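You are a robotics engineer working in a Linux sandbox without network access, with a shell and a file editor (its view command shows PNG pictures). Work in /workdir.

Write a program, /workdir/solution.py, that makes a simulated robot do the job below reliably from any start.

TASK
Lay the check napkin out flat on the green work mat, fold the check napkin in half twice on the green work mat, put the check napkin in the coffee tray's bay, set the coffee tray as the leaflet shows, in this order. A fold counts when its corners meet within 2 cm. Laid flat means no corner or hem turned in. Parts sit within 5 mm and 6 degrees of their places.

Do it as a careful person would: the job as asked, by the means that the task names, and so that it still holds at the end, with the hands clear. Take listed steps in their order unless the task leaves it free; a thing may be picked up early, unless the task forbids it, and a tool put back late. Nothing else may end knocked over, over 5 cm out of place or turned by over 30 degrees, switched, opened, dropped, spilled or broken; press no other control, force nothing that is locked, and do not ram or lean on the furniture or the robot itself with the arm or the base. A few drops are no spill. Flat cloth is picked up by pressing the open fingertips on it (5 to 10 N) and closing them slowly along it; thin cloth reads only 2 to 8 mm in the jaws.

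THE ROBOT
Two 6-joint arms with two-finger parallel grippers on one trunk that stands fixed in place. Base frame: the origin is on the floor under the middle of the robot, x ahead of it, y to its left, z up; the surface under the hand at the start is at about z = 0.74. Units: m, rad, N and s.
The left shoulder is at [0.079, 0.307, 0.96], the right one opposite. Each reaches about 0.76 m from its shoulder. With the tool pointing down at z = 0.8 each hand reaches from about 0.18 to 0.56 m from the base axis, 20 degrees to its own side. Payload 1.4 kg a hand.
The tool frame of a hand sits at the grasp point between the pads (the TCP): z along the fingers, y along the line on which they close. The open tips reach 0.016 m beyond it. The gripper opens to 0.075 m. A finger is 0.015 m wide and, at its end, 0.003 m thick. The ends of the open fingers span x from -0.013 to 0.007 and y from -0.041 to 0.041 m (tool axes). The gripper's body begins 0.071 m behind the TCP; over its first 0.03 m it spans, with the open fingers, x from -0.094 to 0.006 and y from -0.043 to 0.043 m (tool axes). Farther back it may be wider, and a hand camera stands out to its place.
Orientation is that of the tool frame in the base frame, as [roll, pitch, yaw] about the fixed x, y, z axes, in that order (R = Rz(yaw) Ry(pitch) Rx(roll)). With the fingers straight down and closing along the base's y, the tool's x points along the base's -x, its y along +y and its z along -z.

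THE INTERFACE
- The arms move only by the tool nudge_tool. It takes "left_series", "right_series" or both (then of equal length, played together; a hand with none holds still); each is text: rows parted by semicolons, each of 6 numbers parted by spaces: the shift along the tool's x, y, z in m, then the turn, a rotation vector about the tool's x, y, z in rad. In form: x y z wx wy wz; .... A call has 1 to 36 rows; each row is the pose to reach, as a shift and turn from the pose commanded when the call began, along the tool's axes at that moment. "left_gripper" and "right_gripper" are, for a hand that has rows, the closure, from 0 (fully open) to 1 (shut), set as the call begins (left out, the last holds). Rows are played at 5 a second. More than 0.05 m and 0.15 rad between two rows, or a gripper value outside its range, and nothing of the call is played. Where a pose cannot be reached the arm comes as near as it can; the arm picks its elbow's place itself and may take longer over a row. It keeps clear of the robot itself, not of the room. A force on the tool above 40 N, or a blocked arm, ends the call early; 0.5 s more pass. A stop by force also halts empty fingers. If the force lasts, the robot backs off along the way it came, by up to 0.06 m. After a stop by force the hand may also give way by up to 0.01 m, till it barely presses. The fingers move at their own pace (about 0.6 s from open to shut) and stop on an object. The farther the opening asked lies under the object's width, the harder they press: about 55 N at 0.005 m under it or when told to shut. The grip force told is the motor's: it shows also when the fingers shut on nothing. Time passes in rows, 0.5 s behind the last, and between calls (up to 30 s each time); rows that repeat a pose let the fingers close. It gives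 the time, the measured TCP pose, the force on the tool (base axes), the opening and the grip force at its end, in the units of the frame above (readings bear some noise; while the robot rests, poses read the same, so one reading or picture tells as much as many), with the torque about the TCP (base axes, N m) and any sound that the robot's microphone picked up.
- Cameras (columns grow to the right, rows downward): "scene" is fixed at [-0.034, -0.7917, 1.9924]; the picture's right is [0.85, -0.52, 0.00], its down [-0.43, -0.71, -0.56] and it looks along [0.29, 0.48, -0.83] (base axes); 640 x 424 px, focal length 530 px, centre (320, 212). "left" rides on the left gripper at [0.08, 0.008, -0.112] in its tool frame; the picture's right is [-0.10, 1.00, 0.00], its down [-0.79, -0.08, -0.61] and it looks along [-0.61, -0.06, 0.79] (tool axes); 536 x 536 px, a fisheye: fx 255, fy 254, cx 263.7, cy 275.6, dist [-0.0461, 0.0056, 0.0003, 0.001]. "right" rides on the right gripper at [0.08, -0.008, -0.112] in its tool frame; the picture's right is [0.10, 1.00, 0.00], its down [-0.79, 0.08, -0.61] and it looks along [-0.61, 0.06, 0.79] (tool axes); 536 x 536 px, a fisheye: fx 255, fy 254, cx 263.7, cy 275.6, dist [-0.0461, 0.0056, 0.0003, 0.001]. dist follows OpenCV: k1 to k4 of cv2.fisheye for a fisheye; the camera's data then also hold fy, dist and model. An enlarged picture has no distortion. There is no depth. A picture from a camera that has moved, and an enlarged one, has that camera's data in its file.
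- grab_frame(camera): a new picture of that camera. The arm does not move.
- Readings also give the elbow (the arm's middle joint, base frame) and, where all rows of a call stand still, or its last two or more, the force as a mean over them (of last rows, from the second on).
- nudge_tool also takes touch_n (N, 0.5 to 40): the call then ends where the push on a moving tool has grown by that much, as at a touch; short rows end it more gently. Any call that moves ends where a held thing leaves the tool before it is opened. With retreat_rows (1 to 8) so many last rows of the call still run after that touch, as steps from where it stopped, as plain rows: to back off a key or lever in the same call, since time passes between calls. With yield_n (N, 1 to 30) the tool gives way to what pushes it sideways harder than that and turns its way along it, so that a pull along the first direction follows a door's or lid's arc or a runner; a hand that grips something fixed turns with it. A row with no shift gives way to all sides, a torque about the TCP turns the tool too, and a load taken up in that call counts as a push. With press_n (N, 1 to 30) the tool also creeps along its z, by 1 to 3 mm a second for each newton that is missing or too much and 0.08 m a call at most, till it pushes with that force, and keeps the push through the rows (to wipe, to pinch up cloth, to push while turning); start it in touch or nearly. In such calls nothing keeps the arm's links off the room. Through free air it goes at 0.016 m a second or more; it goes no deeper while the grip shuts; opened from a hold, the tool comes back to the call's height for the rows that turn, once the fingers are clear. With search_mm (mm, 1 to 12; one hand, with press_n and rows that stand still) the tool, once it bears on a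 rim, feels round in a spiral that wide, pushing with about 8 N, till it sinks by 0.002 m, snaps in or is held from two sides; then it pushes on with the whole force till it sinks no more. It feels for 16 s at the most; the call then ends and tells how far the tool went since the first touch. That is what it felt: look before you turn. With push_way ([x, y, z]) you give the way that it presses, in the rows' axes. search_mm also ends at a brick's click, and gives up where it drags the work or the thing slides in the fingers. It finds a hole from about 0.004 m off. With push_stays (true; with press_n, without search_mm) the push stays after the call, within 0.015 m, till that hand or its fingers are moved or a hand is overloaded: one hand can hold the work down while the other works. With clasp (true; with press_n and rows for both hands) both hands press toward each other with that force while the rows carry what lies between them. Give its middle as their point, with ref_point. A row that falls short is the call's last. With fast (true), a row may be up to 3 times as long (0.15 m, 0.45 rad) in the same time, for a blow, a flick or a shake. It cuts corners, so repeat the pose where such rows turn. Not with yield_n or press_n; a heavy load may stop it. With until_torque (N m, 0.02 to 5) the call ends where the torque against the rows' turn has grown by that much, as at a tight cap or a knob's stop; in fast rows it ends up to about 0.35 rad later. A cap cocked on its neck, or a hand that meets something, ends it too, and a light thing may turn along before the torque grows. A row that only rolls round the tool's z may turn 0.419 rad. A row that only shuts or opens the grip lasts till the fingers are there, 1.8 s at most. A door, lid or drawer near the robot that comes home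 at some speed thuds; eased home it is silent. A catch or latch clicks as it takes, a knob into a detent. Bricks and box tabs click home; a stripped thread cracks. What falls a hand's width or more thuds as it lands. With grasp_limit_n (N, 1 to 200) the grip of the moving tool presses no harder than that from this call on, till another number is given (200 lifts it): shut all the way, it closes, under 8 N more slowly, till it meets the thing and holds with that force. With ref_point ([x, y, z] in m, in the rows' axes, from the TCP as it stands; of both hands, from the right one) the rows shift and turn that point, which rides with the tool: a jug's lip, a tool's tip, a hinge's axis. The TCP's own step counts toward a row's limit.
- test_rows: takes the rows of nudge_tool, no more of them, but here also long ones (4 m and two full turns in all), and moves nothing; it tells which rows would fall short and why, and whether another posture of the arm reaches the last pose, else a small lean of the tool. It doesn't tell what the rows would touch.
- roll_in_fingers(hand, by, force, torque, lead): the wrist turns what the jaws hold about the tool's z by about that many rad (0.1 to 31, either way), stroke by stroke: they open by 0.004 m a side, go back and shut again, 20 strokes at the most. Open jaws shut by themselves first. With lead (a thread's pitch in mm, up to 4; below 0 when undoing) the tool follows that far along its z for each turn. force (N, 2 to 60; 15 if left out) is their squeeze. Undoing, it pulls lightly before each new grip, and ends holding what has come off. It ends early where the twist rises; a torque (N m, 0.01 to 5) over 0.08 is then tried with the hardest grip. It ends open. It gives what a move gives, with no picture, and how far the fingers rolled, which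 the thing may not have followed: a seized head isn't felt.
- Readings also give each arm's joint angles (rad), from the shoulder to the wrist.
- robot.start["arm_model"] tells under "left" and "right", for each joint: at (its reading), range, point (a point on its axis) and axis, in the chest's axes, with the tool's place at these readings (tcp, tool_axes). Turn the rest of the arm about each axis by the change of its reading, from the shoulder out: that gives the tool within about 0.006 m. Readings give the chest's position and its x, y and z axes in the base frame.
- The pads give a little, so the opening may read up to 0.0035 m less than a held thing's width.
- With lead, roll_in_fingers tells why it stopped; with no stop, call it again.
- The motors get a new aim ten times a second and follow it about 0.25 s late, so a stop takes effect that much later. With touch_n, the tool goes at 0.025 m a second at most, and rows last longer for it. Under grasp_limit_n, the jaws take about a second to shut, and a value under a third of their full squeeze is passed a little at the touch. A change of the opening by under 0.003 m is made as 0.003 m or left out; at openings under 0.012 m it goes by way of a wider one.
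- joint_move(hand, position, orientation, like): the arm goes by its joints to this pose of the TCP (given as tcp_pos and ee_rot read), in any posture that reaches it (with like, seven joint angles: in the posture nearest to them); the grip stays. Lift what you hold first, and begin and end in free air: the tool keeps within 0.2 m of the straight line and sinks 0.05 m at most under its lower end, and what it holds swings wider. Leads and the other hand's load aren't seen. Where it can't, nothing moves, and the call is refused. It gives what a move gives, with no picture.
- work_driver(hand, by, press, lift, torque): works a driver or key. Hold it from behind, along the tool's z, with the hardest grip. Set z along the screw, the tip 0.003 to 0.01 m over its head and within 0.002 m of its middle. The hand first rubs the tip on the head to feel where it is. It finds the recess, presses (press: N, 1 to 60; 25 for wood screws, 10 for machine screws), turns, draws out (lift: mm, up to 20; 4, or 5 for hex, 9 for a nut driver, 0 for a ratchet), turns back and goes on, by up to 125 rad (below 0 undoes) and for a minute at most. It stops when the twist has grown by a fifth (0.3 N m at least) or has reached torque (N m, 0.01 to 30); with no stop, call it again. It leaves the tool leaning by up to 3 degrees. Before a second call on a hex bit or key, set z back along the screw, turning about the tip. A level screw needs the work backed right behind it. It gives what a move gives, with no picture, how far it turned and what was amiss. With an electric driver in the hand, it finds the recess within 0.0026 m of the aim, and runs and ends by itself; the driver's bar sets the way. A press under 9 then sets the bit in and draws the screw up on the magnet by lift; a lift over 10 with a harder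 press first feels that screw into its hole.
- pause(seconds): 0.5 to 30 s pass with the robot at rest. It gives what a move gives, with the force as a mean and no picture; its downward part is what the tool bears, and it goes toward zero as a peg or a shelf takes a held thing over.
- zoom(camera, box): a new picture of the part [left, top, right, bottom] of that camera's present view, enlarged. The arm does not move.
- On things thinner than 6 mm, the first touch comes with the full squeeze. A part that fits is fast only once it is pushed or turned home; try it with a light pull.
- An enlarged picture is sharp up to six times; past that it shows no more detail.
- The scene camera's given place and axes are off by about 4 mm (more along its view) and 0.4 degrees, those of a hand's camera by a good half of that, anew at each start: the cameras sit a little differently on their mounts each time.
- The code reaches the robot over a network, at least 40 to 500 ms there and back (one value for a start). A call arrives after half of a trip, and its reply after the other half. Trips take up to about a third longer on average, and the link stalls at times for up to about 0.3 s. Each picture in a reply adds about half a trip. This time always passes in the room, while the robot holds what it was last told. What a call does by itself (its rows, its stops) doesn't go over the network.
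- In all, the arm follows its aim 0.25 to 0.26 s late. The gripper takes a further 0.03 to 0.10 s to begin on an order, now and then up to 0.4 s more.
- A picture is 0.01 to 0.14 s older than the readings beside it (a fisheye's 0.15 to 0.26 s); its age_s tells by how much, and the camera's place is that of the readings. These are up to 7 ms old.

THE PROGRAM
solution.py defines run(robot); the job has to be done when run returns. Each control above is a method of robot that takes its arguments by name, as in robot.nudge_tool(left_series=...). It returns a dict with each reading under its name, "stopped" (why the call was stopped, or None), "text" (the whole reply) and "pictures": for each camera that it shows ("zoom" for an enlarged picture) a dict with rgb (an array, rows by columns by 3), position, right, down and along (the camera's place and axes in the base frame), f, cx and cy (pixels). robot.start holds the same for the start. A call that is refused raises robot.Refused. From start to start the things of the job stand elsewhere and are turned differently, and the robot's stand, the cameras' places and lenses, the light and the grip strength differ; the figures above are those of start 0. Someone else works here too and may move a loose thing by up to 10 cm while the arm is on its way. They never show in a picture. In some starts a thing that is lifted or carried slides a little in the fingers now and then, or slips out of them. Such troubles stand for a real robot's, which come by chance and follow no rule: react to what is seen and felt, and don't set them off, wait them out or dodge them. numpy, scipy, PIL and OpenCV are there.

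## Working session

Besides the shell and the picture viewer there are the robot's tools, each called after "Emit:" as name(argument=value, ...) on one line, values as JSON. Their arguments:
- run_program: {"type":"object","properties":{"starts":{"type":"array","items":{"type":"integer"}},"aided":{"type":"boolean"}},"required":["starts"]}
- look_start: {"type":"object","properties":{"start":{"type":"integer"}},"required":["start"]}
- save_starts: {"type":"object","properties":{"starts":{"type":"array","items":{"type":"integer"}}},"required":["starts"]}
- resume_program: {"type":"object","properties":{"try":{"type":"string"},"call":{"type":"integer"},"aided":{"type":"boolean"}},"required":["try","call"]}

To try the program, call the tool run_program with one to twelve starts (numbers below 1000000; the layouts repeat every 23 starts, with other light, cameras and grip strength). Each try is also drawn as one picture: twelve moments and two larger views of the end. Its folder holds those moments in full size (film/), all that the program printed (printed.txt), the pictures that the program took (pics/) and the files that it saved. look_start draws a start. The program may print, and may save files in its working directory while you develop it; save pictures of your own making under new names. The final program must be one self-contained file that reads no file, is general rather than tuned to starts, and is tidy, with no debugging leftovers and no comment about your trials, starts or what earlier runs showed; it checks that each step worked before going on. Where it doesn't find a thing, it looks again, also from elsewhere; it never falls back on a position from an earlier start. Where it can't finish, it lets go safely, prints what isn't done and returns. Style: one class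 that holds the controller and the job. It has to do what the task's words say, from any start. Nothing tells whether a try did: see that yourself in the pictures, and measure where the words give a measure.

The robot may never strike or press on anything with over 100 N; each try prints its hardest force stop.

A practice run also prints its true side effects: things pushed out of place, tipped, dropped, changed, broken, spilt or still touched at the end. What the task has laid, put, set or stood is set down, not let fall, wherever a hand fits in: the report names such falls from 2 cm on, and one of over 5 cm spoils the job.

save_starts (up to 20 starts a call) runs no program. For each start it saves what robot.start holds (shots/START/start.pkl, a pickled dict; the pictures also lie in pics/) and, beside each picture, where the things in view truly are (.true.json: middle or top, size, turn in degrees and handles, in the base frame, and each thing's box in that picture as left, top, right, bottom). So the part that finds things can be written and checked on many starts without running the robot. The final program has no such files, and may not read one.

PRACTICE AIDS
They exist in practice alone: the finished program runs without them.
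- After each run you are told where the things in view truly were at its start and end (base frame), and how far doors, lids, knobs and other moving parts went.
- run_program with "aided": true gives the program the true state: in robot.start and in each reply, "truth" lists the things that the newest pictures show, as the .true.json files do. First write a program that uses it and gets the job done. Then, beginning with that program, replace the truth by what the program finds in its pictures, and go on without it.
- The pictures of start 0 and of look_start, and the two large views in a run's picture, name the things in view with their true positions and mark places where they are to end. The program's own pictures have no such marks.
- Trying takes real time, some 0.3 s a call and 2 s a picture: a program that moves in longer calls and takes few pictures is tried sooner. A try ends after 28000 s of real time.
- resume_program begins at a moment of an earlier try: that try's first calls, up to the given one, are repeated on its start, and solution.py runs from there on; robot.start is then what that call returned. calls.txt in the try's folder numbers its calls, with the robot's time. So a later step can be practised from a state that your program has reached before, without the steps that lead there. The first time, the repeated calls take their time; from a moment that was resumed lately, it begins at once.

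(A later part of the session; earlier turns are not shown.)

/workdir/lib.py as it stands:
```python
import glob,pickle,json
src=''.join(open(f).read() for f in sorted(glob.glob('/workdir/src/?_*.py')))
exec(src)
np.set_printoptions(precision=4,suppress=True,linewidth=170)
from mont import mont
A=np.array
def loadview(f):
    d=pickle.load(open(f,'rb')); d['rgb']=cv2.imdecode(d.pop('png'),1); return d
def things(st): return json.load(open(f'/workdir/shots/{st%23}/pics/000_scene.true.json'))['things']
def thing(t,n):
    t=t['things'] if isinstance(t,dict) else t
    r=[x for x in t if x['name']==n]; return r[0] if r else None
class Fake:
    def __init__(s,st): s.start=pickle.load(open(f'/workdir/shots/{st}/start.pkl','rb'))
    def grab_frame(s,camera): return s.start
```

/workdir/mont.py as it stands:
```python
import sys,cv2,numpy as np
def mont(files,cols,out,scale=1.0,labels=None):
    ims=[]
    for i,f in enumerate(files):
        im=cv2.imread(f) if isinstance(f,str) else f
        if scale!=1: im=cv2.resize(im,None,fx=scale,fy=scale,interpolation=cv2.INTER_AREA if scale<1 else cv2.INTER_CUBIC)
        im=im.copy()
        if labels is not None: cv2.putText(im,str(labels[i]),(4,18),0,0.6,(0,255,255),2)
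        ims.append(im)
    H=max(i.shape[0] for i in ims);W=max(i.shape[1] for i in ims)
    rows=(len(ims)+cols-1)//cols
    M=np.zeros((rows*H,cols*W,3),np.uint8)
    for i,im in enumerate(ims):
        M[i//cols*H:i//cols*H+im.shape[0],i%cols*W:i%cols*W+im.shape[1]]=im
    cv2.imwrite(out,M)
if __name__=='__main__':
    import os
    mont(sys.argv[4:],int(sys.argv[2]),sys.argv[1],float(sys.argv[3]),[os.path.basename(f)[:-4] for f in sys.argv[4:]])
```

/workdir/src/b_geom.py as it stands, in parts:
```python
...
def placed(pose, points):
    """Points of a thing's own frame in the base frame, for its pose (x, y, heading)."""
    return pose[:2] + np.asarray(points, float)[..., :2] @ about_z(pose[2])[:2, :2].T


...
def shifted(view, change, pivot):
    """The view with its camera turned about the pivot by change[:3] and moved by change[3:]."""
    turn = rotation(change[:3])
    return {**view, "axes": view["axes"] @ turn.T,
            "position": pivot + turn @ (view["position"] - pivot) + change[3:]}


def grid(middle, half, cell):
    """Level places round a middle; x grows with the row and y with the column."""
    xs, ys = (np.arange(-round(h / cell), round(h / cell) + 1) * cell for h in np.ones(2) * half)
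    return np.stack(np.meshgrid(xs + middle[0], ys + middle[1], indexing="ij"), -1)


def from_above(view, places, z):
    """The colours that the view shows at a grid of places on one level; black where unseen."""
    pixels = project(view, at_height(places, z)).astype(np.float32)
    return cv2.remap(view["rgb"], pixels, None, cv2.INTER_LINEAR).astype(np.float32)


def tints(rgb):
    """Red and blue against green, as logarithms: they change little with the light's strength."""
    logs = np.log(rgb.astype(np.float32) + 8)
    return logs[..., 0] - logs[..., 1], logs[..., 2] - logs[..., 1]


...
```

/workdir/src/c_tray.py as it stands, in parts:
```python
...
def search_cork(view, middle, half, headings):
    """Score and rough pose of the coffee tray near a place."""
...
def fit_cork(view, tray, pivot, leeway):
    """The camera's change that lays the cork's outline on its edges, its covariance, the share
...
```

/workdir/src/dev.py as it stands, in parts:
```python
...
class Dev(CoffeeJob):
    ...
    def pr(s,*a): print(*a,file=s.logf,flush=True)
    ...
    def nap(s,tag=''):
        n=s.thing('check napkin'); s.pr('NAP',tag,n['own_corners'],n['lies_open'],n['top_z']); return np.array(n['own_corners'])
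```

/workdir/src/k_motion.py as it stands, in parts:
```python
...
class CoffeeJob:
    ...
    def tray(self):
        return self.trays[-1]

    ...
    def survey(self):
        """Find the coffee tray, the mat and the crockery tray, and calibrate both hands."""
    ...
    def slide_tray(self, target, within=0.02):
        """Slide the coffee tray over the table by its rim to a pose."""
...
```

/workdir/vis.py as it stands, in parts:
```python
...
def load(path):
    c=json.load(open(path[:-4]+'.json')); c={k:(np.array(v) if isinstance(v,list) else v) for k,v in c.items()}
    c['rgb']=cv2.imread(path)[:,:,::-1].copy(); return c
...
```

View /workdir/start0/pics/000_scene.png

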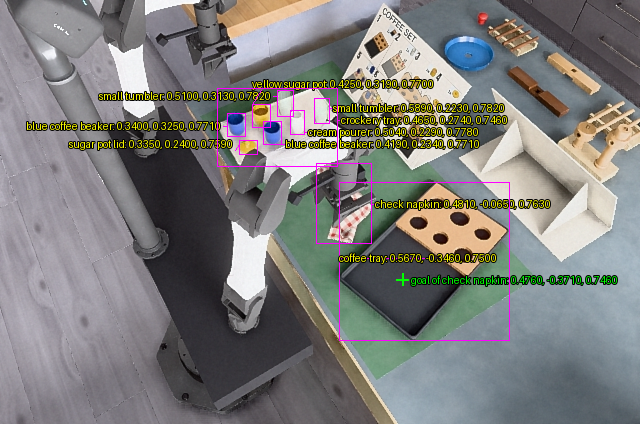

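```bash
cd /workdir && python3 -c "
import json
t=json.load(open('shots/0/pics/000_scene.true.json'))
for x in t['things']: print(x)
print([k for k in t])
"; ls runs | tail -20; ls runs/007_start0 2>/dev/null | head
```

```text
{'name': 'check napkin', 'centre': [0.481, -0.065, 0.763], 'corners': [[0.481, 0.06, 0.743], [0.372, -0.16, 0.741], [0.421, -0.207, 0.742], [0.52, 0.063, 0.743]], 'top_z': 0.816, 'own_corners': [[0.52, 0.063, 0.743], [0.489, -0.054, 0.74], [0.372, -0.16, 0.741], [0.527, -0.074, 0.751]], 'lies_open': 0.2, 'box': [316, 163, 371, 243]}
{'name': "coffee tray's bay", 'top': [0.476, -0.371, 0.746], 'size': [0.234, 0.224], 'yaw': -75.0}
{'name': 'coffee tray', 'centre': [0.567, -0.346, 0.75], 'size': [0.25, 0.43, 0.02], 'yaw': -75.0, 'tilt': 0, 'foot_top_z': [0.74, 0.76], 'box': [339, 182, 509, 340]}
{'name': 'blue coffee beaker', 'centre': [0.34, 0.325, 0.771], 'size': [0.054, 0.051, 0.052], 'yaw': -94.0, 'tilt': 0, 'foot_top_z': [0.745, 0.797], 'box': [227, 113, 245, 136]}
{'name': 'blue coffee beaker', 'centre': [0.419, 0.234, 0.771], 'size': [0.054, 0.051, 0.052], 'yaw': -94.0, 'tilt': 0, 'foot_top_z': [0.745, 0.797], 'box': [263, 121, 281, 144]}
{'name': 'cream pourer', 'centre': [0.504, 0.229, 0.778], 'size': [0.042, 0.042, 0.066], 'yaw': -94.0, 'tilt': 0, 'foot_top_z': [0.745, 0.811], 'box': [290, 110, 304, 134]}
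{'name': 'small tumbler', 'centre': [0.51, 0.313, 0.782], 'size': [0.047, 0.045, 0.075], 'yaw': -94.0, 'tilt': 0, 'foot_top_z': [0.745, 0.82], 'box': [277, 90, 293, 116]}
{'name': 'small tumbler', 'centre': [0.589, 0.223, 0.782], 'size': [0.047, 0.045, 0.075], 'yaw': -94.0, 'tilt': 0, 'foot_top_z': [0.745, 0.82], 'box': [314, 98, 329, 123]}
{'name': 'yellow sugar pot', 'centre': [0.425, 0.319, 0.77], 'size': [0.054, 0.054, 0.05], 'yaw': -94.0, 'tilt': 0, 'foot_top_z': [0.745, 0.795], 'box': [252, 104, 270, 127]}
{'name': 'sugar pot lid', 'centre': [0.335, 0.24, 0.759], 'size': [0.054, 0.054, 0.028], 'yaw': -94.0, 'tilt': 0, 'foot_top_z': [0.745, 0.773], 'box': [239, 140, 257, 154]}
{'name': 'crockery tray', 'centre': [0.465, 0.274, 0.746], 'size': [0.19, 0.36, 0.012], 'yaw': -94.0, 'tilt': 0, 'foot_top_z': [0.74, 0.752], 'box': [217, 88, 337, 166]}
['time_s', 'things']
003_start3
004_start6
005_start19
006_start0
006_start11
006_start18
006_start19
007_start10
007_start11
007_start14
007_start18
007_start19
007_start21
007_start5
007_start7
```

```bash
cd /workdir && cat > t9.py <<'E'
from lib import *
for st in range(23):
    T=things(st); tr=thing(T,'coffee tray'); ck=thing(T,'crockery tray'); n=thing(T,'check napkin')
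    C=A(n['own_corners']); mat=C[1][:2]+[.031,.004]
    cp=np.r_[ck['centre'][:2],ck['yaw']+90]; cc=placed(cp,CROCKERY_HALF*A([[1,1],[1,-1],[-1,-1],[-1,1]]))
    tp=np.r_[tr['centre'][:2],tr['yaw']+90]; tc=placed(tp,TRAY_HALF*A([[1,1],[1,-1],[-1,-1],[-1,1]]))
    print(st,'mat',mat.round(2),'edge %.3f'%(mat[0]-.255),'crock',cp.round(2),'ymin %.2f'%cc[:,1].min(),'tray',tp.round(3),'ymax %.2f xmin %.2f'%(tc[:,1].max(),tc[:,0].min()),'gap %.2f'%(cc[:,1].min()-tc[:,1].max()))
E
python3 t9.py
```

```text
0 mat [ 0.52 -0.05] edge 0.265 crock [ 0.46  0.27 -4.  ] ymin 0.17 tray [ 0.567 -0.346 15.   ] ymax -0.17 xmin 0.33 gap 0.34
1 mat [0.52 0.05] edge 0.265 crock [ 0.49  0.37 -7.  ] ymin 0.25 tray [  0.517  -0.315 -11.   ] ymax -0.15 xmin 0.28 gap 0.40
2 mat [ 0.52 -0.05] edge 0.265 crock [0.5  0.26 5.  ] ymin 0.15 tray [ 0.539 -0.333  5.   ] ymax -0.19 xmin 0.31 gap 0.34
3 mat [0.47 0.05] edge 0.215 crock [ 0.42  0.39 12.  ] ymin 0.26 tray [ 0.441 -0.147 -4.   ] ymax -0.01 xmin 0.22 gap 0.26
4 mat [0.52 0.05] edge 0.265 crock [ 0.5   0.42 -3.  ] ymin 0.32 tray [ 0.556 -0.213 -2.   ] ymax -0.08 xmin 0.34 gap 0.40
5 mat [0.47 0.15] edge 0.215 crock [ 0.41  0.48 -4.  ] ymin 0.38 tray [ 0.515 -0.117 10.   ] ymax 0.04 xmin 0.28 gap 0.33
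6 mat [ 0.52 -0.05] edge 0.265 crock [0.5  0.24 8.  ] ymin 0.12 tray [  0.57   -0.395 -14.   ] ymax -0.22 xmin 0.33 gap 0.34
7 mat [0.47 0.15] edge 0.215 crock [ 0.44  0.42 -2.  ] ymin 0.32 tray [ 0.555 -0.053  2.   ] ymax 0.08 xmin 0.34 gap 0.24
8 mat [0.52 0.1 ] edge 0.265 crock [0.46 0.39 8.  ] ymin 0.27 tray [ 0.619 -0.186  4.   ] ymax -0.05 xmin 0.40 gap 0.31
9 mat [0.52 0.05] edge 0.265 crock [ 0.48  0.38 -9.  ] ymin 0.26 tray [  0.537  -0.196 -16.   ] ymax -0.02 xmin 0.30 gap 0.28
10 mat [0.57 0.1 ] edge 0.315 crock [ 0.54  0.42 -5.  ] ymin 0.31 tray [ 0.552 -0.266  6.   ] ymax -0.12 xmin 0.33 gap 0.42
11 mat [0.52 0.15] edge 0.265 crock [0.46 0.51 5.  ] ymin 0.40 tray [ 0.539 -0.217  4.   ] ymax -0.08 xmin 0.32 gap 0.47
12 mat [0.42 0.05] edge 0.164 crock [0.39 0.38 1.  ] ymin 0.28 tray [ 0.415 -0.196  1.   ] ymax -0.07 xmin 0.20 gap 0.35
13 mat [0.52 0.1 ] edge 0.265 crock [ 0.47  0.4  13.  ] ymin 0.27 tray [ 0.595 -0.18  15.   ] ymax -0.00 xmin 0.35 gap 0.27
14 mat [0.57 0.05] edge 0.315 crock [ 0.52  0.41 -2.  ] ymin 0.31 tray [ 0.607 -0.253  3.   ] ymax -0.12 xmin 0.39 gap 0.42
15 mat [0.52 0.05] edge 0.265 crock [0.47 0.4  0.  ] ymin 0.31 tray [ 0.627 -0.158 -1.   ] ymax -0.03 xmin 0.41 gap 0.34
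16 mat [0.52 0.1 ] edge 0.265 crock [ 0.49  0.45 -8.  ] ymin 0.33 tray [ 0.554 -0.137 -1.   ] ymax -0.01 xmin 0.34 gap 0.34
17 mat [0.52 0.  ] edge 0.266 crock [0.45 0.28 4.  ] ymin 0.17 tray [ 0.614 -0.212  1.   ] ymax -0.08 xmin 0.40 gap 0.25
18 mat [0.57 0.  ] edge 0.315 crock [0.51 0.35 2.  ] ymin 0.25 tray [ 0.573 -0.318  0.   ] ymax -0.19 xmin 0.36 gap 0.44
19 mat [0.52 0.05] edge 0.265 crock [0.47 0.38 4.  ] ymin 0.27 tray [ 0.544 -0.313  3.   ] ymax -0.18 xmin 0.32 gap 0.44
20 mat [0.52 0.  ] edge 0.265 crock [0.46 0.3  3.  ] ymin 0.20 tray [ 0.536 -0.321  2.   ] ymax -0.19 xmin 0.32 gap 0.39
21 mat [0.52 0.1 ] edge 0.265 crock [0.48 0.47 3.  ] ymin 0.36 tray [ 0.508 -0.097 -1.   ] ymax 0.03 xmin 0.29 gap 0.33
22 mat [0.52 0.05] edge 0.265 crock [0.48 0.38 3.  ] ymin 0.28 tray [  0.534  -0.285 -11.   ] ymax -0.12 xmin 0.30 gap 0.40
```

```bash
cd /workdir && cat > mk.sh <<'E'
#!/bin/bash
# usage: mk.sh experiment.py
cat src/?_*.py | sed '/^def run(robot)/,$d' > solution.py; cat src/dev.py $1 >> solution.py; python3 -m py_compile solution.py
E
chmod +x mk.sh; cat > e2.py <<'E'

def run(robot):
    j=Dev(robot)
    def rep(tag):
        tr=j.thing('coffee tray'); j.pr('TRAY',tag,j.tray.round(3),'err',((j.tray-[*tr['centre'][:2],tr['yaw']+90])*[1000,1000,1]).round(1))
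    n=j.thing('check napkin'); edge=n['own_corners'][1][0]+.031-.255; ck=j.thing('crockery tray')
    j.survey(); rep('survey')
    j.pr('MAT',round(1000*(j.mat_edge-edge)),((j.crockery-[*ck['centre'][:2],ck['yaw']+90])*[1000,1000,1]).round(0))
    low=placed(j.crockery,CROCKERY_HALF*A([[1,-1],[-1,-1]]))[:,1].min()
    yc=min(0.03,low-0.24)
    j.slide_tray(A([j.mat_edge+0.24,yc-0.39,0.])); rep('slid')
    j.nap('end')
E
./mk.sh e2.py
```

```text
(no output)
```

Emit:
run_program(starts=[7,6,12,15,3], aided=true)

```text
start 7: the program crashed; ended at 25 s after 16 calls; force stops 0; side effects: none; picture: runs/008_start7/film.png
truly, at the start (base frame, m): check napkin middle [0.429, 0.136, 0.767], its own corners [[0.462, 0.262, 0.742], [0.439, 0.146, 0.74], [0.318, 0.054, 0.76], [0.474, 0.121, 0.755]], 20% lying open; coffee tray's bay top [0.46, -0.057, 0.746], turned -88.0 degrees; coffee tray middle [0.555, -0.053, 0.75], turned -88.0 degrees; blue coffee beaker middle [0.312, 0.468, 0.771], turned -92.0 degrees; blue coffee beaker middle [0.394, 0.38, 0.771], turned -92.0 degrees; cream pourer middle [0.479, 0.377, 0.778], turned -92.0 degrees; small tumbler middle [0.482, 0.462, 0.782], turned -92.0 degrees; small tumbler middle [0.564, 0.375, 0.782], turned -92.0 degrees; yellow sugar pot middle [0.397, 0.465, 0.77], turned -92.0 degrees; sugar pot lid middle [0.309, 0.383, 0.759], turned -92.0 degrees; crockery tray middle [0.438, 0.421, 0.746], turned -92.0 degrees
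truly, at the end (base frame, m): check napkin middle [0.429, 0.136, 0.767], its own corners [[0.462, 0.262, 0.742], [0.439, 0.146, 0.74], [0.318, 0.054, 0.76], [0.474, 0.121, 0.755]], 20% lying open; green work mat top [0.47, 0.15, 0.74], turned 0.0 degrees; coffee tray's bay top [0.46, -0.057, 0.746], turned -88.0 degrees; coffee tray middle [0.555, -0.053, 0.75], turned -88.0 degrees; blue coffee beaker middle [0.312, 0.468, 0.771], turned -92.0 degrees; blue coffee beaker middle [0.394, 0.38, 0.771], turned -92.0 degrees; cream pourer middle [0.479, 0.377, 0.778], turned -92.0 degrees; small tumbler middle [0.482, 0.462, 0.782], turned -92.0 degrees; small tumbler middle [0.564, 0.375, 0.782], turned -92.0 degrees; yellow sugar pot middle [0.397, 0.465, 0.77], turned -92.0 degrees; sugar pot lid middle [0.309, 0.383, 0.759], turned -92.0 degrees
Traceback (most recent call last):
  File "solution.py", line 705, in run
    j.survey(); rep('survey')
    ~~~~~~~~^^
  File "solution.py", line 589, in survey
    raise Trouble(f"the {hand} hand's camera doesn't find the coffee tray")
<run_path>.Trouble: the left hand's camera doesn't find the coffee tray

start 6: the program crashed; ended at 22 s after 16 calls; force stops 0; side effects: none; picture: runs/008_start6/film.png
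truly, at the start (base frame, m): check napkin middle [0.481, -0.065, 0.763], its own corners [[0.52, 0.063, 0.743], [0.489, -0.054, 0.74], [0.372, -0.16, 0.741], [0.527, -0.074, 0.751]], 20% lying open; green work mat top [0.52, -0.05, 0.74], turned 0.0 degrees; coffee tray's bay top [0.478, -0.372, 0.746], turned -104.0 degrees; coffee tray middle [0.57, -0.395, 0.75], turned -104.0 degrees; blue coffee beaker middle [0.364, 0.262, 0.771], turned -82.0 degrees; blue coffee beaker middle [0.459, 0.189, 0.771], turned -82.0 degrees; cream pourer middle [0.543, 0.2, 0.778], turned -82.0 degrees; small tumbler middle [0.532, 0.285, 0.782], turned -82.0 degrees; small tumbler middle [0.628, 0.212, 0.782], turned -82.0 degrees; yellow sugar pot middle [0.448, 0.273, 0.77], turned -82.0 degrees; sugar pot lid middle [0.375, 0.178, 0.759], turned -82.0 degrees; crockery tray middle [0.496, 0.237, 0.746], turned -82.0 degrees
truly, at the end (base frame, m): check napkin middle [0.481, -0.065, 0.763], its own corners [[0.52, 0.063, 0.743], [0.489, -0.054, 0.74], [0.372, -0.16, 0.741], [0.527, -0.074, 0.751]], 20% lying open; coffee tray's bay top [0.478, -0.372, 0.746], turned -104.0 degrees; coffee tray middle [0.57, -0.395, 0.75], turned -104.0 degrees; blue coffee beaker middle [0.364, 0.262, 0.771], turned -82.0 degrees; blue coffee beaker middle [0.459, 0.189, 0.771], turned -82.0 degrees; cream pourer middle [0.543, 0.2, 0.778], turned -82.0 degrees; small tumbler middle [0.532, 0.285, 0.782], turned -82.0 degrees; small tumbler middle [0.628, 0.212, 0.782], turned -82.0 degrees; yellow sugar pot middle [0.448, 0.273, 0.77], turned -82.0 degrees; sugar pot lid middle [0.375, 0.178, 0.759], turned -82.0 degrees; crockery tray middle [0.496, 0.237, 0.746], turned -82.0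 degrees
Traceback (most recent call last):
  File "solution.py", line 705, in run
    j.survey(); rep('survey')
    ~~~~~~~~^^
  File "solution.py", line 589, in survey
    raise Trouble(f"the {hand} hand's camera doesn't find the coffee tray")
<run_path>.Trouble: the left hand's camera doesn't find the coffee tray

start 12: the program crashed; ended at 23 s after 16 calls; force stops 0; side effects: none; picture: runs/008_start12/film.png
truly, at the start (base frame, m): check napkin middle [0.377, 0.035, 0.762], its own corners [[0.417, 0.16, 0.743], [0.388, 0.046, 0.74], [0.271, -0.059, 0.743], [0.425, 0.03, 0.768]], 21% lying open; green work mat top [0.42, 0.05, 0.74], turned 0.0 degrees; coffee tray's bay top [0.32, -0.197, 0.746], turned -89.0 degrees; coffee tray middle [0.415, -0.196, 0.75], turned -89.0 degrees; blue coffee beaker middle [0.261, 0.419, 0.771], turned -89.0 degrees; blue coffee beaker middle [0.347, 0.335, 0.771], turned -89.0 degrees; cream pourer middle [0.432, 0.337, 0.778], turned -89.0 degrees; small tumbler middle [0.431, 0.422, 0.782], turned -89.0 degrees; small tumbler middle [0.517, 0.338, 0.782], turned -89.0 degrees; yellow sugar pot middle [0.346, 0.42, 0.77], turned -89.0 degrees; sugar pot lid middle [0.262, 0.334, 0.759], turned -89.0 degrees; crockery tray middle [0.389, 0.379, 0.746], turned -89.0 degrees
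truly, at the end (base frame, m): check napkin middle [0.377, 0.035, 0.762], its own corners [[0.417, 0.16, 0.743], [0.388, 0.046, 0.74], [0.271, -0.059, 0.743], [0.425, 0.03, 0.768]], 21% lying open; green work mat top [0.42, 0.05, 0.74], turned 0.0 degrees; coffee tray's bay top [0.32, -0.197, 0.746], turned -89.0 degrees; coffee tray middle [0.415, -0.196, 0.75], turned -89.0 degrees; blue coffee beaker middle [0.261, 0.419, 0.771], turned -89.0 degrees; blue coffee beaker middle [0.347, 0.335, 0.771], turned -89.0 degrees; cream pourer middle [0.432, 0.337, 0.778], turned -89.0 degrees; small tumbler middle [0.431, 0.422, 0.782], turned -89.0 degrees; yellow sugar pot middle [0.346, 0.42, 0.77], turned -89.0 degrees; sugar pot lid middle [0.262, 0.334, 0.759], turned -89.0 degrees
Traceback (most recent call last):
  File "solution.py", line 705, in run
    j.survey(); rep('survey')
    ~~~~~~~~^^
  File "solution.py", line 589, in survey
    raise Trouble(f"the {hand} hand's camera doesn't find the coffee tray")
<run_path>.Trouble: the left hand's camera doesn't find the coffee tray

start 15: the program crashed; ended at 25 s after 16 calls; force stops 0; side effects: none; picture: runs/008_start15/film.png
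truly, at the start (base frame, m): check napkin middle [0.48, 0.036, 0.766], its own corners [[0.518, 0.162, 0.743], [0.489, 0.046, 0.74], [0.376, -0.054, 0.741], [0.523, 0.02, 0.746]], 20% lying open; green work mat top [0.52, 0.05, 0.74], turned 0.0 degrees; coffee tray's bay top [0.532, -0.157, 0.746], turned -91.0 degrees; coffee tray middle [0.627, -0.158, 0.75], turned -91.0 degrees; blue coffee beaker middle [0.339, 0.444, 0.771], turned -90.0 degrees; blue coffee beaker middle [0.423, 0.359, 0.771], turned -90.0 degrees; cream pourer middle [0.508, 0.358, 0.778], turned -90.0 degrees; small tumbler middle [0.509, 0.443, 0.782], turned -90.0 degrees; small tumbler middle [0.593, 0.357, 0.782], turned -90.0 degrees; yellow sugar pot middle [0.424, 0.444, 0.77], turned -90.0 degrees; sugar pot lid middle [0.338, 0.359, 0.759], turned -90.0 degrees; crockery tray middle [0.466, 0.401, 0.746], turned -90.0 degrees
truly, at the end (base frame, m): check napkin middle [0.48, 0.036, 0.766], its own corners [[0.518, 0.162, 0.743], [0.489, 0.046, 0.74], [0.376, -0.054, 0.741], [0.523, 0.02, 0.746]], 20% lying open; green work mat top [0.52, 0.05, 0.74], turned 0.0 degrees; coffee tray's bay top [0.532, -0.157, 0.746], turned -91.0 degrees; coffee tray middle [0.627, -0.158, 0.75], turned -91.0 degrees; blue coffee beaker middle [0.339, 0.444, 0.771], turned -90.0 degrees; blue coffee beaker middle [0.423, 0.359, 0.771], turned -90.0 degrees; small tumbler middle [0.593, 0.357, 0.782], turned -90.0 degrees; yellow sugar pot middle [0.424, 0.444, 0.77], turned -90.0 degrees; sugar pot lid middle [0.338, 0.359, 0.759], turned -90.0 degrees; crockery tray middle [0.466, 0.401, 0.746], turned -90.0 degrees
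Traceback (most recent call last):
  File "solution.py", line 705, in run
    j.survey(); rep('survey')
    ~~~~~~~~^^
  File "solution.py", line 589, in survey
    raise Trouble(f"the {hand} hand's camera doesn't find the coffee tray")
<run_path>.Trouble: the left hand's camera doesn't find the coffee tray

start 3: the program crashed; ended at 46 s after 29 calls; force stops 0; side effects: none; picture: runs/008_start3/film.png
truly, at the start (base frame, m): check napkin middle [0.425, 0.035, 0.762], its own corners [[0.462, 0.161, 0.741], [0.439, 0.046, 0.74], [0.321, -0.051, 0.747], [0.468, 0.016, 0.775]], 21% lying open; green work mat top [0.47, 0.05, 0.74], turned 0.0 degrees; coffee tray's bay top [0.346, -0.141, 0.746], turned -94.0 degrees; coffee tray middle [0.441, -0.147, 0.75], turned -94.0 degrees; blue coffee beaker middle [0.29, 0.402, 0.771], turned -78.0 degrees; blue coffee beaker middle [0.391, 0.337, 0.771], turned -78.0 degrees; cream pourer middle [0.474, 0.356, 0.778], turned -78.0 degrees; small tumbler middle [0.456, 0.439, 0.782], turned -78.0 degrees; small tumbler middle [0.557, 0.374, 0.782], turned -78.0 degrees; yellow sugar pot middle [0.373, 0.42, 0.77], turned -78.0 degrees; sugar pot lid middle [0.308, 0.319, 0.759], turned -78.0 degrees; crockery tray middle [0.423, 0.388, 0.746], turned -78.0 degrees
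truly, at the end (base frame, m): check napkin middle [0.418, 0.012, 0.754], its own corners [[0.441, 0.163, 0.741], [0.439, 0.044, 0.741], [0.337, -0.128, 0.741], [0.451, -0.011, 0.767]], 25% lying open; green work mat top [0.47, 0.05, 0.74], turned 0.0 degrees; coffee tray's bay top [0.352, -0.352, 0.746], turned -89.0 degrees; coffee tray middle [0.447, -0.351, 0.75], turned -89.0 degrees; blue coffee beaker middle [0.29, 0.402, 0.771], turned -78.0 degrees; blue coffee beaker middle [0.391, 0.337, 0.771], turned -78.0 degrees; cream pourer middle [0.474, 0.356, 0.778], turned -78.0 degrees; small tumbler middle [0.456, 0.439, 0.782], turned -78.0 degrees; small tumbler middle [0.557, 0.374, 0.782], turned -78.0 degrees; yellow sugar pot middle [0.373, 0.42, 0.77], turned -78.0 degrees; sugar pot lid middle [0.308, 0.319, 0.759], turned -78.0 degrees; crockery tray middle [0.423, 0.388, 0.746], turned -78.0 degrees
Traceback (most recent call last):
  File "solution.py", line 709, in run
    j.slide_tray(A([j.mat_edge+0.24,yc-0.39,0.])); rep('slid')
    ~~~~~~~~~~~~^^^^^^^^^^^^^^^^^^^^^^^^^^^^^^^^^
  File "solution.py", line 653, in slide_tray
    self.find_tray(hand, guess)
    ~~~~~~~~~~~~~~^^^^^^^^^^^^^
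  File "solution.py", line 606, in find_tray
    raise Trouble("the coffee tray isn't found")
<run_path>.Trouble: the coffee tray isn't found
```

```bash
cd /workdir && grep -E "SIGHT|TRAY|MAT|TROUBLE" runs/008_start{7,6,12,15}/log.txt | cut -d: -f2- ; cat runs/008_start3/log.txt; python3 - <<'E'
from lib import *
fs=sorted(glob.glob('runs/008_start7/view*.pkl'))+sorted(glob.glob('runs/008_start3/view*.pkl'))[-8:]
mont([loadview(f)['rgb'][:,:,::-1] for f in fs],4,'v/a.png',0.6,[f[9:] for f in fs])
E
```

```text
SIGHT scene [ 0.5407 -0.0561  2.5324] 1 [array([0., 0., 0., 0., 0., 0.]), array([0., 0., 0., 0., 0., 0.])] cpu 0.2
SIGHT right [ 0.5465 -0.0516  2.4418] 1 [array([0., 0., 0., 0., 0., 0.]), array([ 3.8,  1.1, -2.2, -2.5, -0.7, -0.8])] cpu 0.6
SIGHT right [ 0.5495 -0.0489  2.4977] 1 [array([0., 0., 0., 0., 0., 0.]), array([ 2.7,  1. , -2.3, -3.4, -0.8, -2.7])] cpu 0.3
SIGHT left None 1 [array([0., 0., 0., 0., 0., 0.]), array([ 2.7,  1. , -2.3, -3.4, -0.8, -2.7])] cpu 0.5
SIGHT left None 1 [array([0., 0., 0., 0., 0., 0.]), array([ 2.7,  1. , -2.3, -3.4, -0.8, -2.7])] cpu 0.4
SIGHT left None 1 [array([0., 0., 0., 0., 0., 0.]), array([ 2.7,  1. , -2.3, -3.4, -0.8, -2.7])] cpu 0.5
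SIGHT left None 1 [array([0., 0., 0., 0., 0., 0.]), array([ 2.7,  1. , -2.3, -3.4, -0.8, -2.7])] cpu 0.5
SIGHT left None 1 [array([0., 0., 0., 0., 0., 0.]), array([ 2.7,  1. , -2.3, -3.4, -0.8, -2.7])] cpu 0.5
SIGHT scene [  0.5662  -0.398  -13.5525] 1 [array([0., 0., 0., 0., 0., 0.]), array([0., 0., 0., 0., 0., 0.])] cpu 0.3
SIGHT right [  0.5722  -0.3983 -13.6835] 1 [array([0., 0., 0., 0., 0., 0.]), array([ 1.6, -0.1, -2.6, -1.8, -0.5, -0.9])] cpu 0.6
SIGHT right [  0.5728  -0.3979 -13.6082] 1 [array([0., 0., 0., 0., 0., 0.]), array([ 1.7, -0.7, -3.4, -1.6, -0.5, -2.3])] cpu 0.3
SIGHT left None 1 [array([0., 0., 0., 0., 0., 0.]), array([ 1.7, -0.7, -3.4, -1.6, -0.5, -2.3])] cpu 0.5
SIGHT left None 1 [array([0., 0., 0., 0., 0., 0.]), array([ 1.7, -0.7, -3.4, -1.6, -0.5, -2.3])] cpu 0.4
SIGHT left None 1 [array([0., 0., 0., 0., 0., 0.]), array([ 1.7, -0.7, -3.4, -1.6, -0.5, -2.3])] cpu 0.5
SIGHT left None 1 [array([0., 0., 0., 0., 0., 0.]), array([ 1.7, -0.7, -3.4, -1.6, -0.5, -2.3])] cpu 0.4
SIGHT left [  0.5729  -0.3997 -13.5248] 1 [array([ 5.2,  2.7, -1.5, -1.2,  0.8, -1.1]), array([ 1.8, -0.6, -3.4, -1.2, -1.2, -2.3])] cpu 0.5
SIGHT scene None 0 [array([0., 0., 0., 0., 0., 0.]), array([0., 0., 0., 0., 0., 0.])] cpu 0.2
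SIGHT right [ 0.4121 -0.1951  3.6831] 1 [array([0., 0., 0., 0., 0., 0.]), array([-1.9, -0.3,  0.1, -0. , -0. ,  1.4])] cpu 1.2
SIGHT right [ 0.4194 -0.1952  2.0958] 1 [array([0., 0., 0., 0., 0., 0.]), array([-2.1,  0.7,  1.2,  1.7,  0.8,  2.5])] cpu 0.3
SIGHT left None 1 [array([0., 0., 0., 0., 0., 0.]), array([-2.1,  0.7,  1.2,  1.7,  0.8,  2.5])] cpu 0.5
SIGHT left None 1 [array([0., 0., 0., 0., 0., 0.]), array([-2.1,  0.7,  1.2,  1.7,  0.8,  2.5])] cpu 0.5
SIGHT left None 1 [array([0., 0., 0., 0., 0., 0.]), array([-2.1,  0.7,  1.2,  1.7,  0.8,  2.5])] cpu 0.5
SIGHT left [ 0.4195 -0.1946  2.0166] 1 [array([-0.8,  1.5, -2. ,  0.7, -0.6, -0. ]), array([-2.1,  0.7,  1.3,  1.8,  1.3,  2.5])] cpu 0.7
SIGHT left None 1 [array([-0.8,  1.5, -2. ,  0.7, -0.6, -0. ]), array([-2.1,  0.7,  1.3,  1.8,  1.3,  2.5])] cpu 0.1
SIGHT scene None 0 [array([0., 0., 0., 0., 0., 0.]), array([0., 0., 0., 0., 0., 0.])] cpu 0.2
SIGHT right [ 0.6023 -0.1678  1.1217] 1 [array([0., 0., 0., 0., 0., 0.]), array([ 7.2,  2.9, -2.1, -3.8, -4.2, -3.1])] cpu 0.8
SIGHT right [ 0.619  -0.1615  1.303 ] 1 [array([0., 0., 0., 0., 0., 0.]), array([ 3.1,  0.9, -1.4, -7.8, -4.5, -3.9])] cpu 0.2
SIGHT left None 1 [array([0., 0., 0., 0., 0., 0.]), array([ 3.1,  0.9, -1.4, -7.8, -4.5, -3.9])] cpu 0.6
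SIGHT left None 1 [array([0., 0., 0., 0., 0., 0.]), array([ 3.1,  0.9, -1.4, -7.8, -4.5, -3.9])] cpu 0.4
SIGHT left None 1 [array([0., 0., 0., 0., 0., 0.]), array([ 3.1,  0.9, -1.4, -7.8, -4.5, -3.9])] cpu 0.5
SIGHT left None 1 [array([0., 0., 0., 0., 0., 0.]), array([ 3.1,  0.9, -1.4, -7.8, -4.5, -3.9])] cpu 0.5
SIGHT left None 1 [array([0., 0., 0., 0., 0., 0.]), array([ 3.1,  0.9, -1.4, -7.8, -4.5, -3.9])] cpu 0.5
  survey<run c1 t 2.7 2 l [0.255 0.436 0.968] err [-1. -1. -2.] F [-0.2, -0.6, -0.2] w 0.0749 0.0
  survey<run c1 t 2.7 2 r [ 0.256 -0.439  0.968] err [-1. -1. -2.] F [-0.4, 1.3, -1.1] w 0.0749 0.0
  view 1 scene survey
SIGHT scene None 0 [array([0., 0., 0., 0., 0., 0.]), array([0., 0., 0., 0., 0., 0.])] cpu 0.2
  survey<run c3 t 5.9 8 r [ 0.476 -0.369  0.978] err [ 2.  1. -2.] F [-2.7, 0.5, -0.4] w 0.0749 0.1
  survey<run c3 t 5.9 8 l [0.255 0.437 0.968] err [-1. -1. -2.] F [0.4, -0.5, -0.5] w 0.0749 0.0
  view 2 right survey
SIGHT right [ 0.4487 -0.1483 -5.493 ] 1 [array([0., 0., 0., 0., 0., 0.]), array([ 3.1,  0.1,  0.4,  0. ,  0. , -4.5])] cpu 1.0
  survey<run c5 t 9.7 15 r [ 0.462 -0.187  0.918] err [-2. -0. -2.] F [-1.0, -1.6, 0.4] w 0.0749 0.0
  survey<run c5 t 9.7 15 l [0.256 0.437 0.968] err [-1. -1. -2.] F [0.3, -0.5, -0.6] w 0.0749 0.1
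  view 3 right survey
SIGHT right [ 0.4383 -0.1443 -4.7799] 1 [array([0., 0., 0., 0., 0., 0.]), array([ 3. , -0.3, -0.5, -5.3, -0.1, -5.3])] cpu 0.2
  survey<run c7 t 13.9 22 l [0.371 0.015 0.981] err [ 3. -1.  1.] F [-2.1, 2.2, -0.5] w 0.0749 0.2
  survey<run c7 t 13.9 22 r [ 0.257 -0.437  0.971] err [1. 0. 1.] F [0.3, -0.4, -1.8] w 0.0749 0.0
  view 4 left survey
SIGHT left None 1 [array([0., 0., 0., 0., 0., 0.]), array([ 3. , -0.3, -0.5, -5.3, -0.1, -5.3])] cpu 0.5
  survey<run c9 t 17.3 28 l [0.369 0.015 0.923] err [ 0. -0.  3.] F [-0.6, -0.2, 0.4] w 0.0749 0.0
  survey<run c9 t 17.3 28 r [ 0.257 -0.438  0.971] err [1. 0. 1.] F [1.1, 0.1, -0.7] w 0.0749 0.0
  view 5 left survey
SIGHT left [ 0.4399 -0.1496 -4.8342] 1 [array([ 4.2,  2.6, -1.1, -3.9,  2.8, -2.8]), array([ 2.9,  0.1, -0.3, -5. , -3. , -5.2])] cpu 0.6
  survey<run c11 t 20.3 34 l [0.364 0.015 1.037] err [-4.  1. -3.] F [-1.2, 1.1, -1.8] w 0.0749 0.0
  survey<run c11 t 20.3 34 r [ 0.257 -0.438  0.972] err [ 1. -0.  2.] F [-0.1, -0.9, -0.7] w 0.0749 0.1
  view 6 left survey
SIGHT left [ 0.4395 -0.1509 -5.0246] 1 [array([ 2.9,  1.5, -1. , -5.6,  5.7, -4.3]), array([ 2.9, -0. , -0.2, -5.6, -5.6, -5.4])] cpu 0.2
  survey<run c13 t 23.5 39 l [0.319 0.266 1.03 ] err [-2.  3. -0.] F [0.5, -0.1, 2.0] w 0.0749 0.1
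  view 7 left survey
TRAY survey [ 0.44  -0.151 -5.025] err [-1.5 -3.9 -1. ]
MAT -7 [2. 7. 0.]
  slide_tray<run c15 t 27.1 45 r [ 0.368 -0.266  0.809] err [-1.  0. -1.] F [0.0, 0.1, 0.5] w 0.036 0.0
  slide_tray<run c15 t 27.1 45 l [0.256 0.44  0.969] err [-1.  3. -1.] F [0.2, -0.1, 0.8] w 0.0749 0.1
  view 8 right slide_tray
SIGHT right [ 0.439  -0.1499 -4.3619] 1 [array([ 2.9,  1.7, -0.4, -7.4,  4.5, -4.4]), array([ 2.8, -0.4, -0.8, -4.3, -4.4, -4. ])] cpu 0.4
  slide_tray<run c17 t 29.5 49 r [ 0.368 -0.265  0.749] err [-2.  1. -1.] F [-0.1, 0.2, 0.7] w 0.036 0.0
  jaws<slide_tray c18 t 30.7 52 r [ 0.368 -0.266  0.748] err [-2.  0. -2.] F [1.2, 0.5, 2.9] w 0.0058 56.3
  slide_tray<run c19 t 34.5 63 r [ 0.382 -0.485  0.749] err [-5.  2. -1.] F [-2.7, 1.6, -0.6] w 0.0058 55.6
  jaws<slide_tray c20 t 35.7 64 r [ 0.384 -0.485  0.749] err [-4.  2. -1.] F [-0.6, 1.5, 0.5] w 0.0298 0.1
  find_tray<slide_tray c21 t 38.5 67 r [ 0.44  -0.349  0.958] err [-2.  1. -2.] F [0.2, 0.6, -0.3] w 0.0298 0.1
  view 9 right find_tray
SIGHT right None 1 [array([ 2.9,  1.7, -0.4, -7.4,  4.5, -4.4]), array([ 2.8, -0.4, -0.8, -4.3, -4.4, -4. ])] cpu 0.2
  view 10 scene find_tray
SIGHT scene None 1 [array([ 2.9,  1.7, -0.4, -7.4,  4.5, -4.4]), array([ 2.8, -0.4, -0.8, -4.3, -4.4, -4. ])] cpu 0.2
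  find_tray<slide_tray c24 t 41.7 72 r [ 0.404 -0.345  1.041] err [ 1. -0.  1.] F [-0.8, 0.0, -1.3] w 0.0298 0.0
  view 11 right find_tray
SIGHT right None 1 [array([ 2.9,  1.7, -0.4, -7.4,  4.5, -4.4]), array([ 2.8, -0.4, -0.8, -4.3, -4.4, -4. ])] cpu 0.1
  view 12 scene find_tray
SIGHT scene None 1 [array([ 2.9,  1.7, -0.4, -7.4,  4.5, -4.4]), array([ 2.8, -0.4, -0.8, -4.3, -4.4, -4. ])] cpu 0.1
  find_tray<slide_tray c27 t 45.3 77 r [ 0.476 -0.354  1.039] err [-0.  0. -1.] F [-1.6, -0.2, -0.8] w 0.0298 0.1
  view 13 right find_tray
SIGHT right None 1 [array([ 2.9,  1.7, -0.4, -7.4,  4.5, -4.4]), array([ 2.8, -0.4, -0.8, -4.3, -4.4, -4. ])] cpu 0.1
  view 14 scene find_tray
SIGHT scene None 1 [array([ 2.9,  1.7, -0.4, -7.4,  4.5, -4.4]), array([ 2.8, -0.4, -0.8, -4.3, -4.4, -4. ])] cpu 0.1
```

View /workdir/v/a.png

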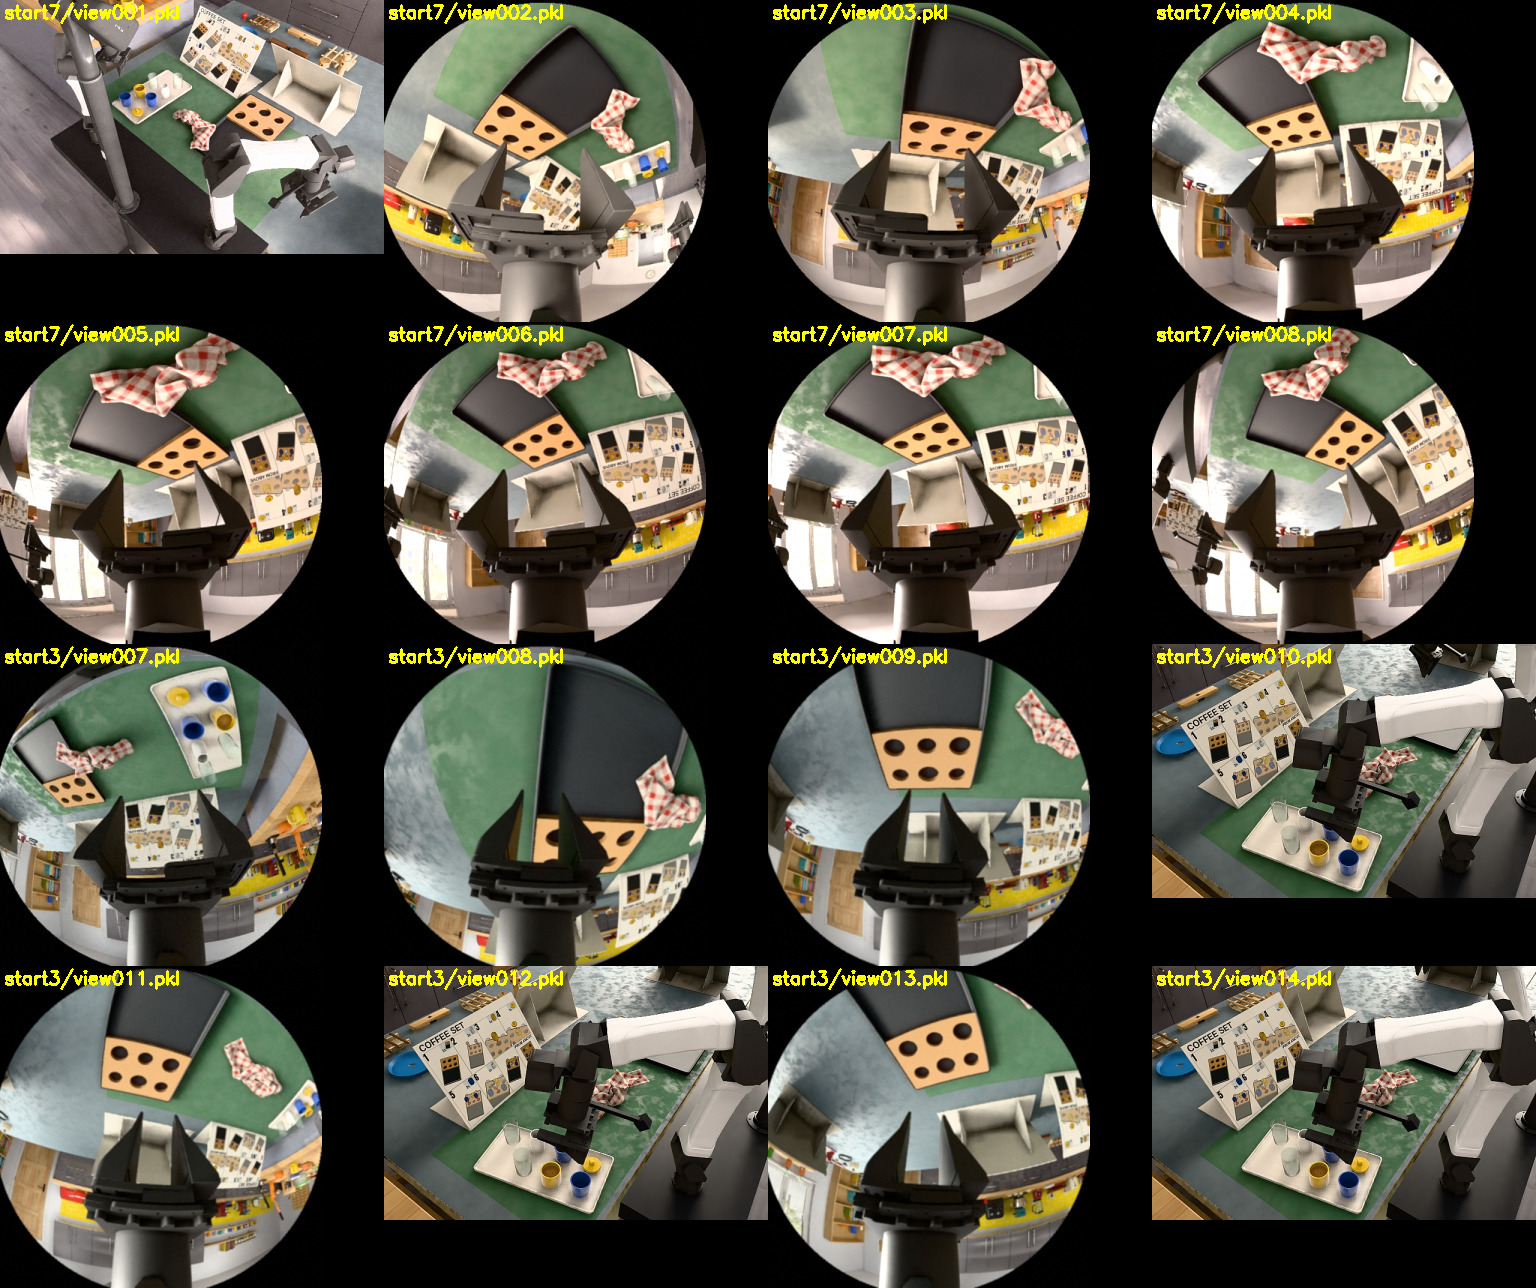

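```bash
cd /workdir && cat > t10.py <<'E'
from lib import *
ims=[]
for f in ['008_start7/view004','008_start7/view006','008_start3/view009','008_start3/view011','008_start6/view004','008_start15/view005']:
    v=loadview(f'runs/{f}.pkl'); tr=thing(v['truth'],'coffee tray'); g=np.r_[tr['centre'][:2],tr['yaw']+90]
    area = placed(g, [np.mean(CORK_SPAN[:2]), 0]), (0.13, 0.13), g[2] + np.arange(-32, 33, 4)
    for tilt in (-8,-4,0,4,8):
        t=shifted(v, np.r_[np.radians(tilt) * v["axes"][0], 0, 0, 0], v["hand"][0])
        s,p=search_cork(t,*area); print(f,tilt,'%.2f'%s,p-g, fit_cork(t,p,v['hand'][0],A([.1,.1,.1,.03,.03,.015]))[2:])
    places = grid(area[0], 0.29, 0.005); rgb = from_above(v, places, CORK_TOP)
    warmth = np.clip((rgb[..., 0] - rgb[..., 2]) / (rgb[..., 0] + 60), 0, 0.35)* (tints(rgb)[0] < 0.5)
    ims+= [rgb[...,::-1].astype(np.uint8), np.dstack([warmth/0.35*255]*3).astype(np.uint8)]
mont(ims,6,'v/a.png',2.2)
E
python3 t10.py
```

```text
008_start7/view004 -8 0.40 [-0.195 -0.175  0.   ] (0.0, inf)
008_start7/view004 -4 0.50 [ 0.015 -0.007 -4.   ] (np.float64(0.7464114832535885), np.float64(0.6094679282821891))
008_start7/view004 0 0.75 [-0.02   0.013 -4.   ] (np.float64(0.7655502392344498), np.float64(0.617891948377427))
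008_start7/view004 4 0.56 [-0.05   0.028 -4.   ] (np.float64(0.7511961722488039), np.float64(0.5607037300309162))
008_start7/view004 8 0.45 [ 0.195 -0.175  0.   ] (0.0, inf)
008_start7/view006 -8 0.39 [-0.2   -0.167 -4.   ] (0.0, inf)
008_start7/view006 -4 0.54 [ 0.02  -0.017 -4.   ] (np.float64(0.8803827751196173), np.float64(0.5020934566486026))
008_start7/view006 0 0.79 [-0.015  0.013 -4.   ] (np.float64(0.8899521531100478), np.float64(0.4981396456794107))
008_start7/view006 4 0.63 [-0.05   0.033 -4.   ] (np.float64(0.8899521531100478), np.float64(0.4998269106580848))
008_start7/view006 8 0.41 [-0.075  0.048 -4.   ] (np.float64(0.8564593301435407), np.float64(0.4975572073722524))
008_start3/view009 -8 0.36 [ 0.0351 -0.007  -4.    ] (np.float64(0.7368421052631579), np.float64(0.5887033656135072))
008_start3/view009 -4 0.58 [ 0.02 -0.01  0.  ] (np.float64(0.722488038277512), np.float64(0.5492281557958926))
008_start3/view009 0 0.74 [ 0.   -0.01  0.  ] (np.float64(0.7320574162679426), np.float64(0.5824718900642143))
008_start3/view009 4 0.81 [-0.02 -0.01  0.  ] (np.float64(0.7272727272727273), np.float64(0.5757880305308124))
008_start3/view009 8 0.70 [-0.04  -0.005  0.   ] (np.float64(0.7177033492822966), np.float64(0.5850052973798519))
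008_start3/view011 -8 0.42 [ 0.0451  0.008  -4.    ] (np.float64(0.6076555023923444), np.float64(0.7161756450491651))
008_start3/view011 -4 0.60 [ 0.02  -0.005  0.   ] (np.float64(0.6124401913875598), np.float64(0.6139388740336977))
008_start3/view011 0 0.75 [-0.005 -0.01   0.   ] (np.float64(0.6124401913875598), np.float64(0.5618085957413067))
008_start3/view011 4 0.81 [-0.03 -0.02  0.  ] (np.float64(0.6028708133971292), np.float64(0.7260381421047967))
008_start3/view011 8 0.75 [-0.05  -0.025  0.   ] (np.float64(0.6220095693779905), np.float64(0.6138342989484586))
008_start6/view004 -8 0.36 [ 0.1967 -0.1986 12.    ] (np.float64(0.23444976076555024), np.float64(0.42199648451654753))
008_start6/view004 -4 0.34 [ 0.1967 -0.2066 16.    ] (np.float64(0.3349282296650718), np.float64(0.6273576772808473))
008_start6/view004 0 0.30 [ 0.0422 -0.0757  8.    ] (0.0, inf)
008_start6/view004 4 0.43 [-0.0117 -0.0228  4.    ] (np.float64(0.5980861244019139), np.float64(0.506164756345565))
008_start6/view004 8 0.39 [ 0.1967  0.0814 12.    ] (0.0, inf)
008_start15/view005 -8 0.47 [-0.2   -0.175  0.   ] (0.0, inf)
008_start15/view005 -4 0.41 [-0.2   -0.175  0.   ] (0.0, inf)
008_start15/view005 0 0.42 [-0.2   -0.175  0.   ] (0.0, inf)
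008_start15/view005 4 0.39 [-0.2   -0.175  0.   ] (0.0, inf)
008_start15/view005 8 0.48 [-0.0096 -0.0121 -4.    ] (np.float64(0.5406698564593302), np.float64(0.7486946301629301))
```

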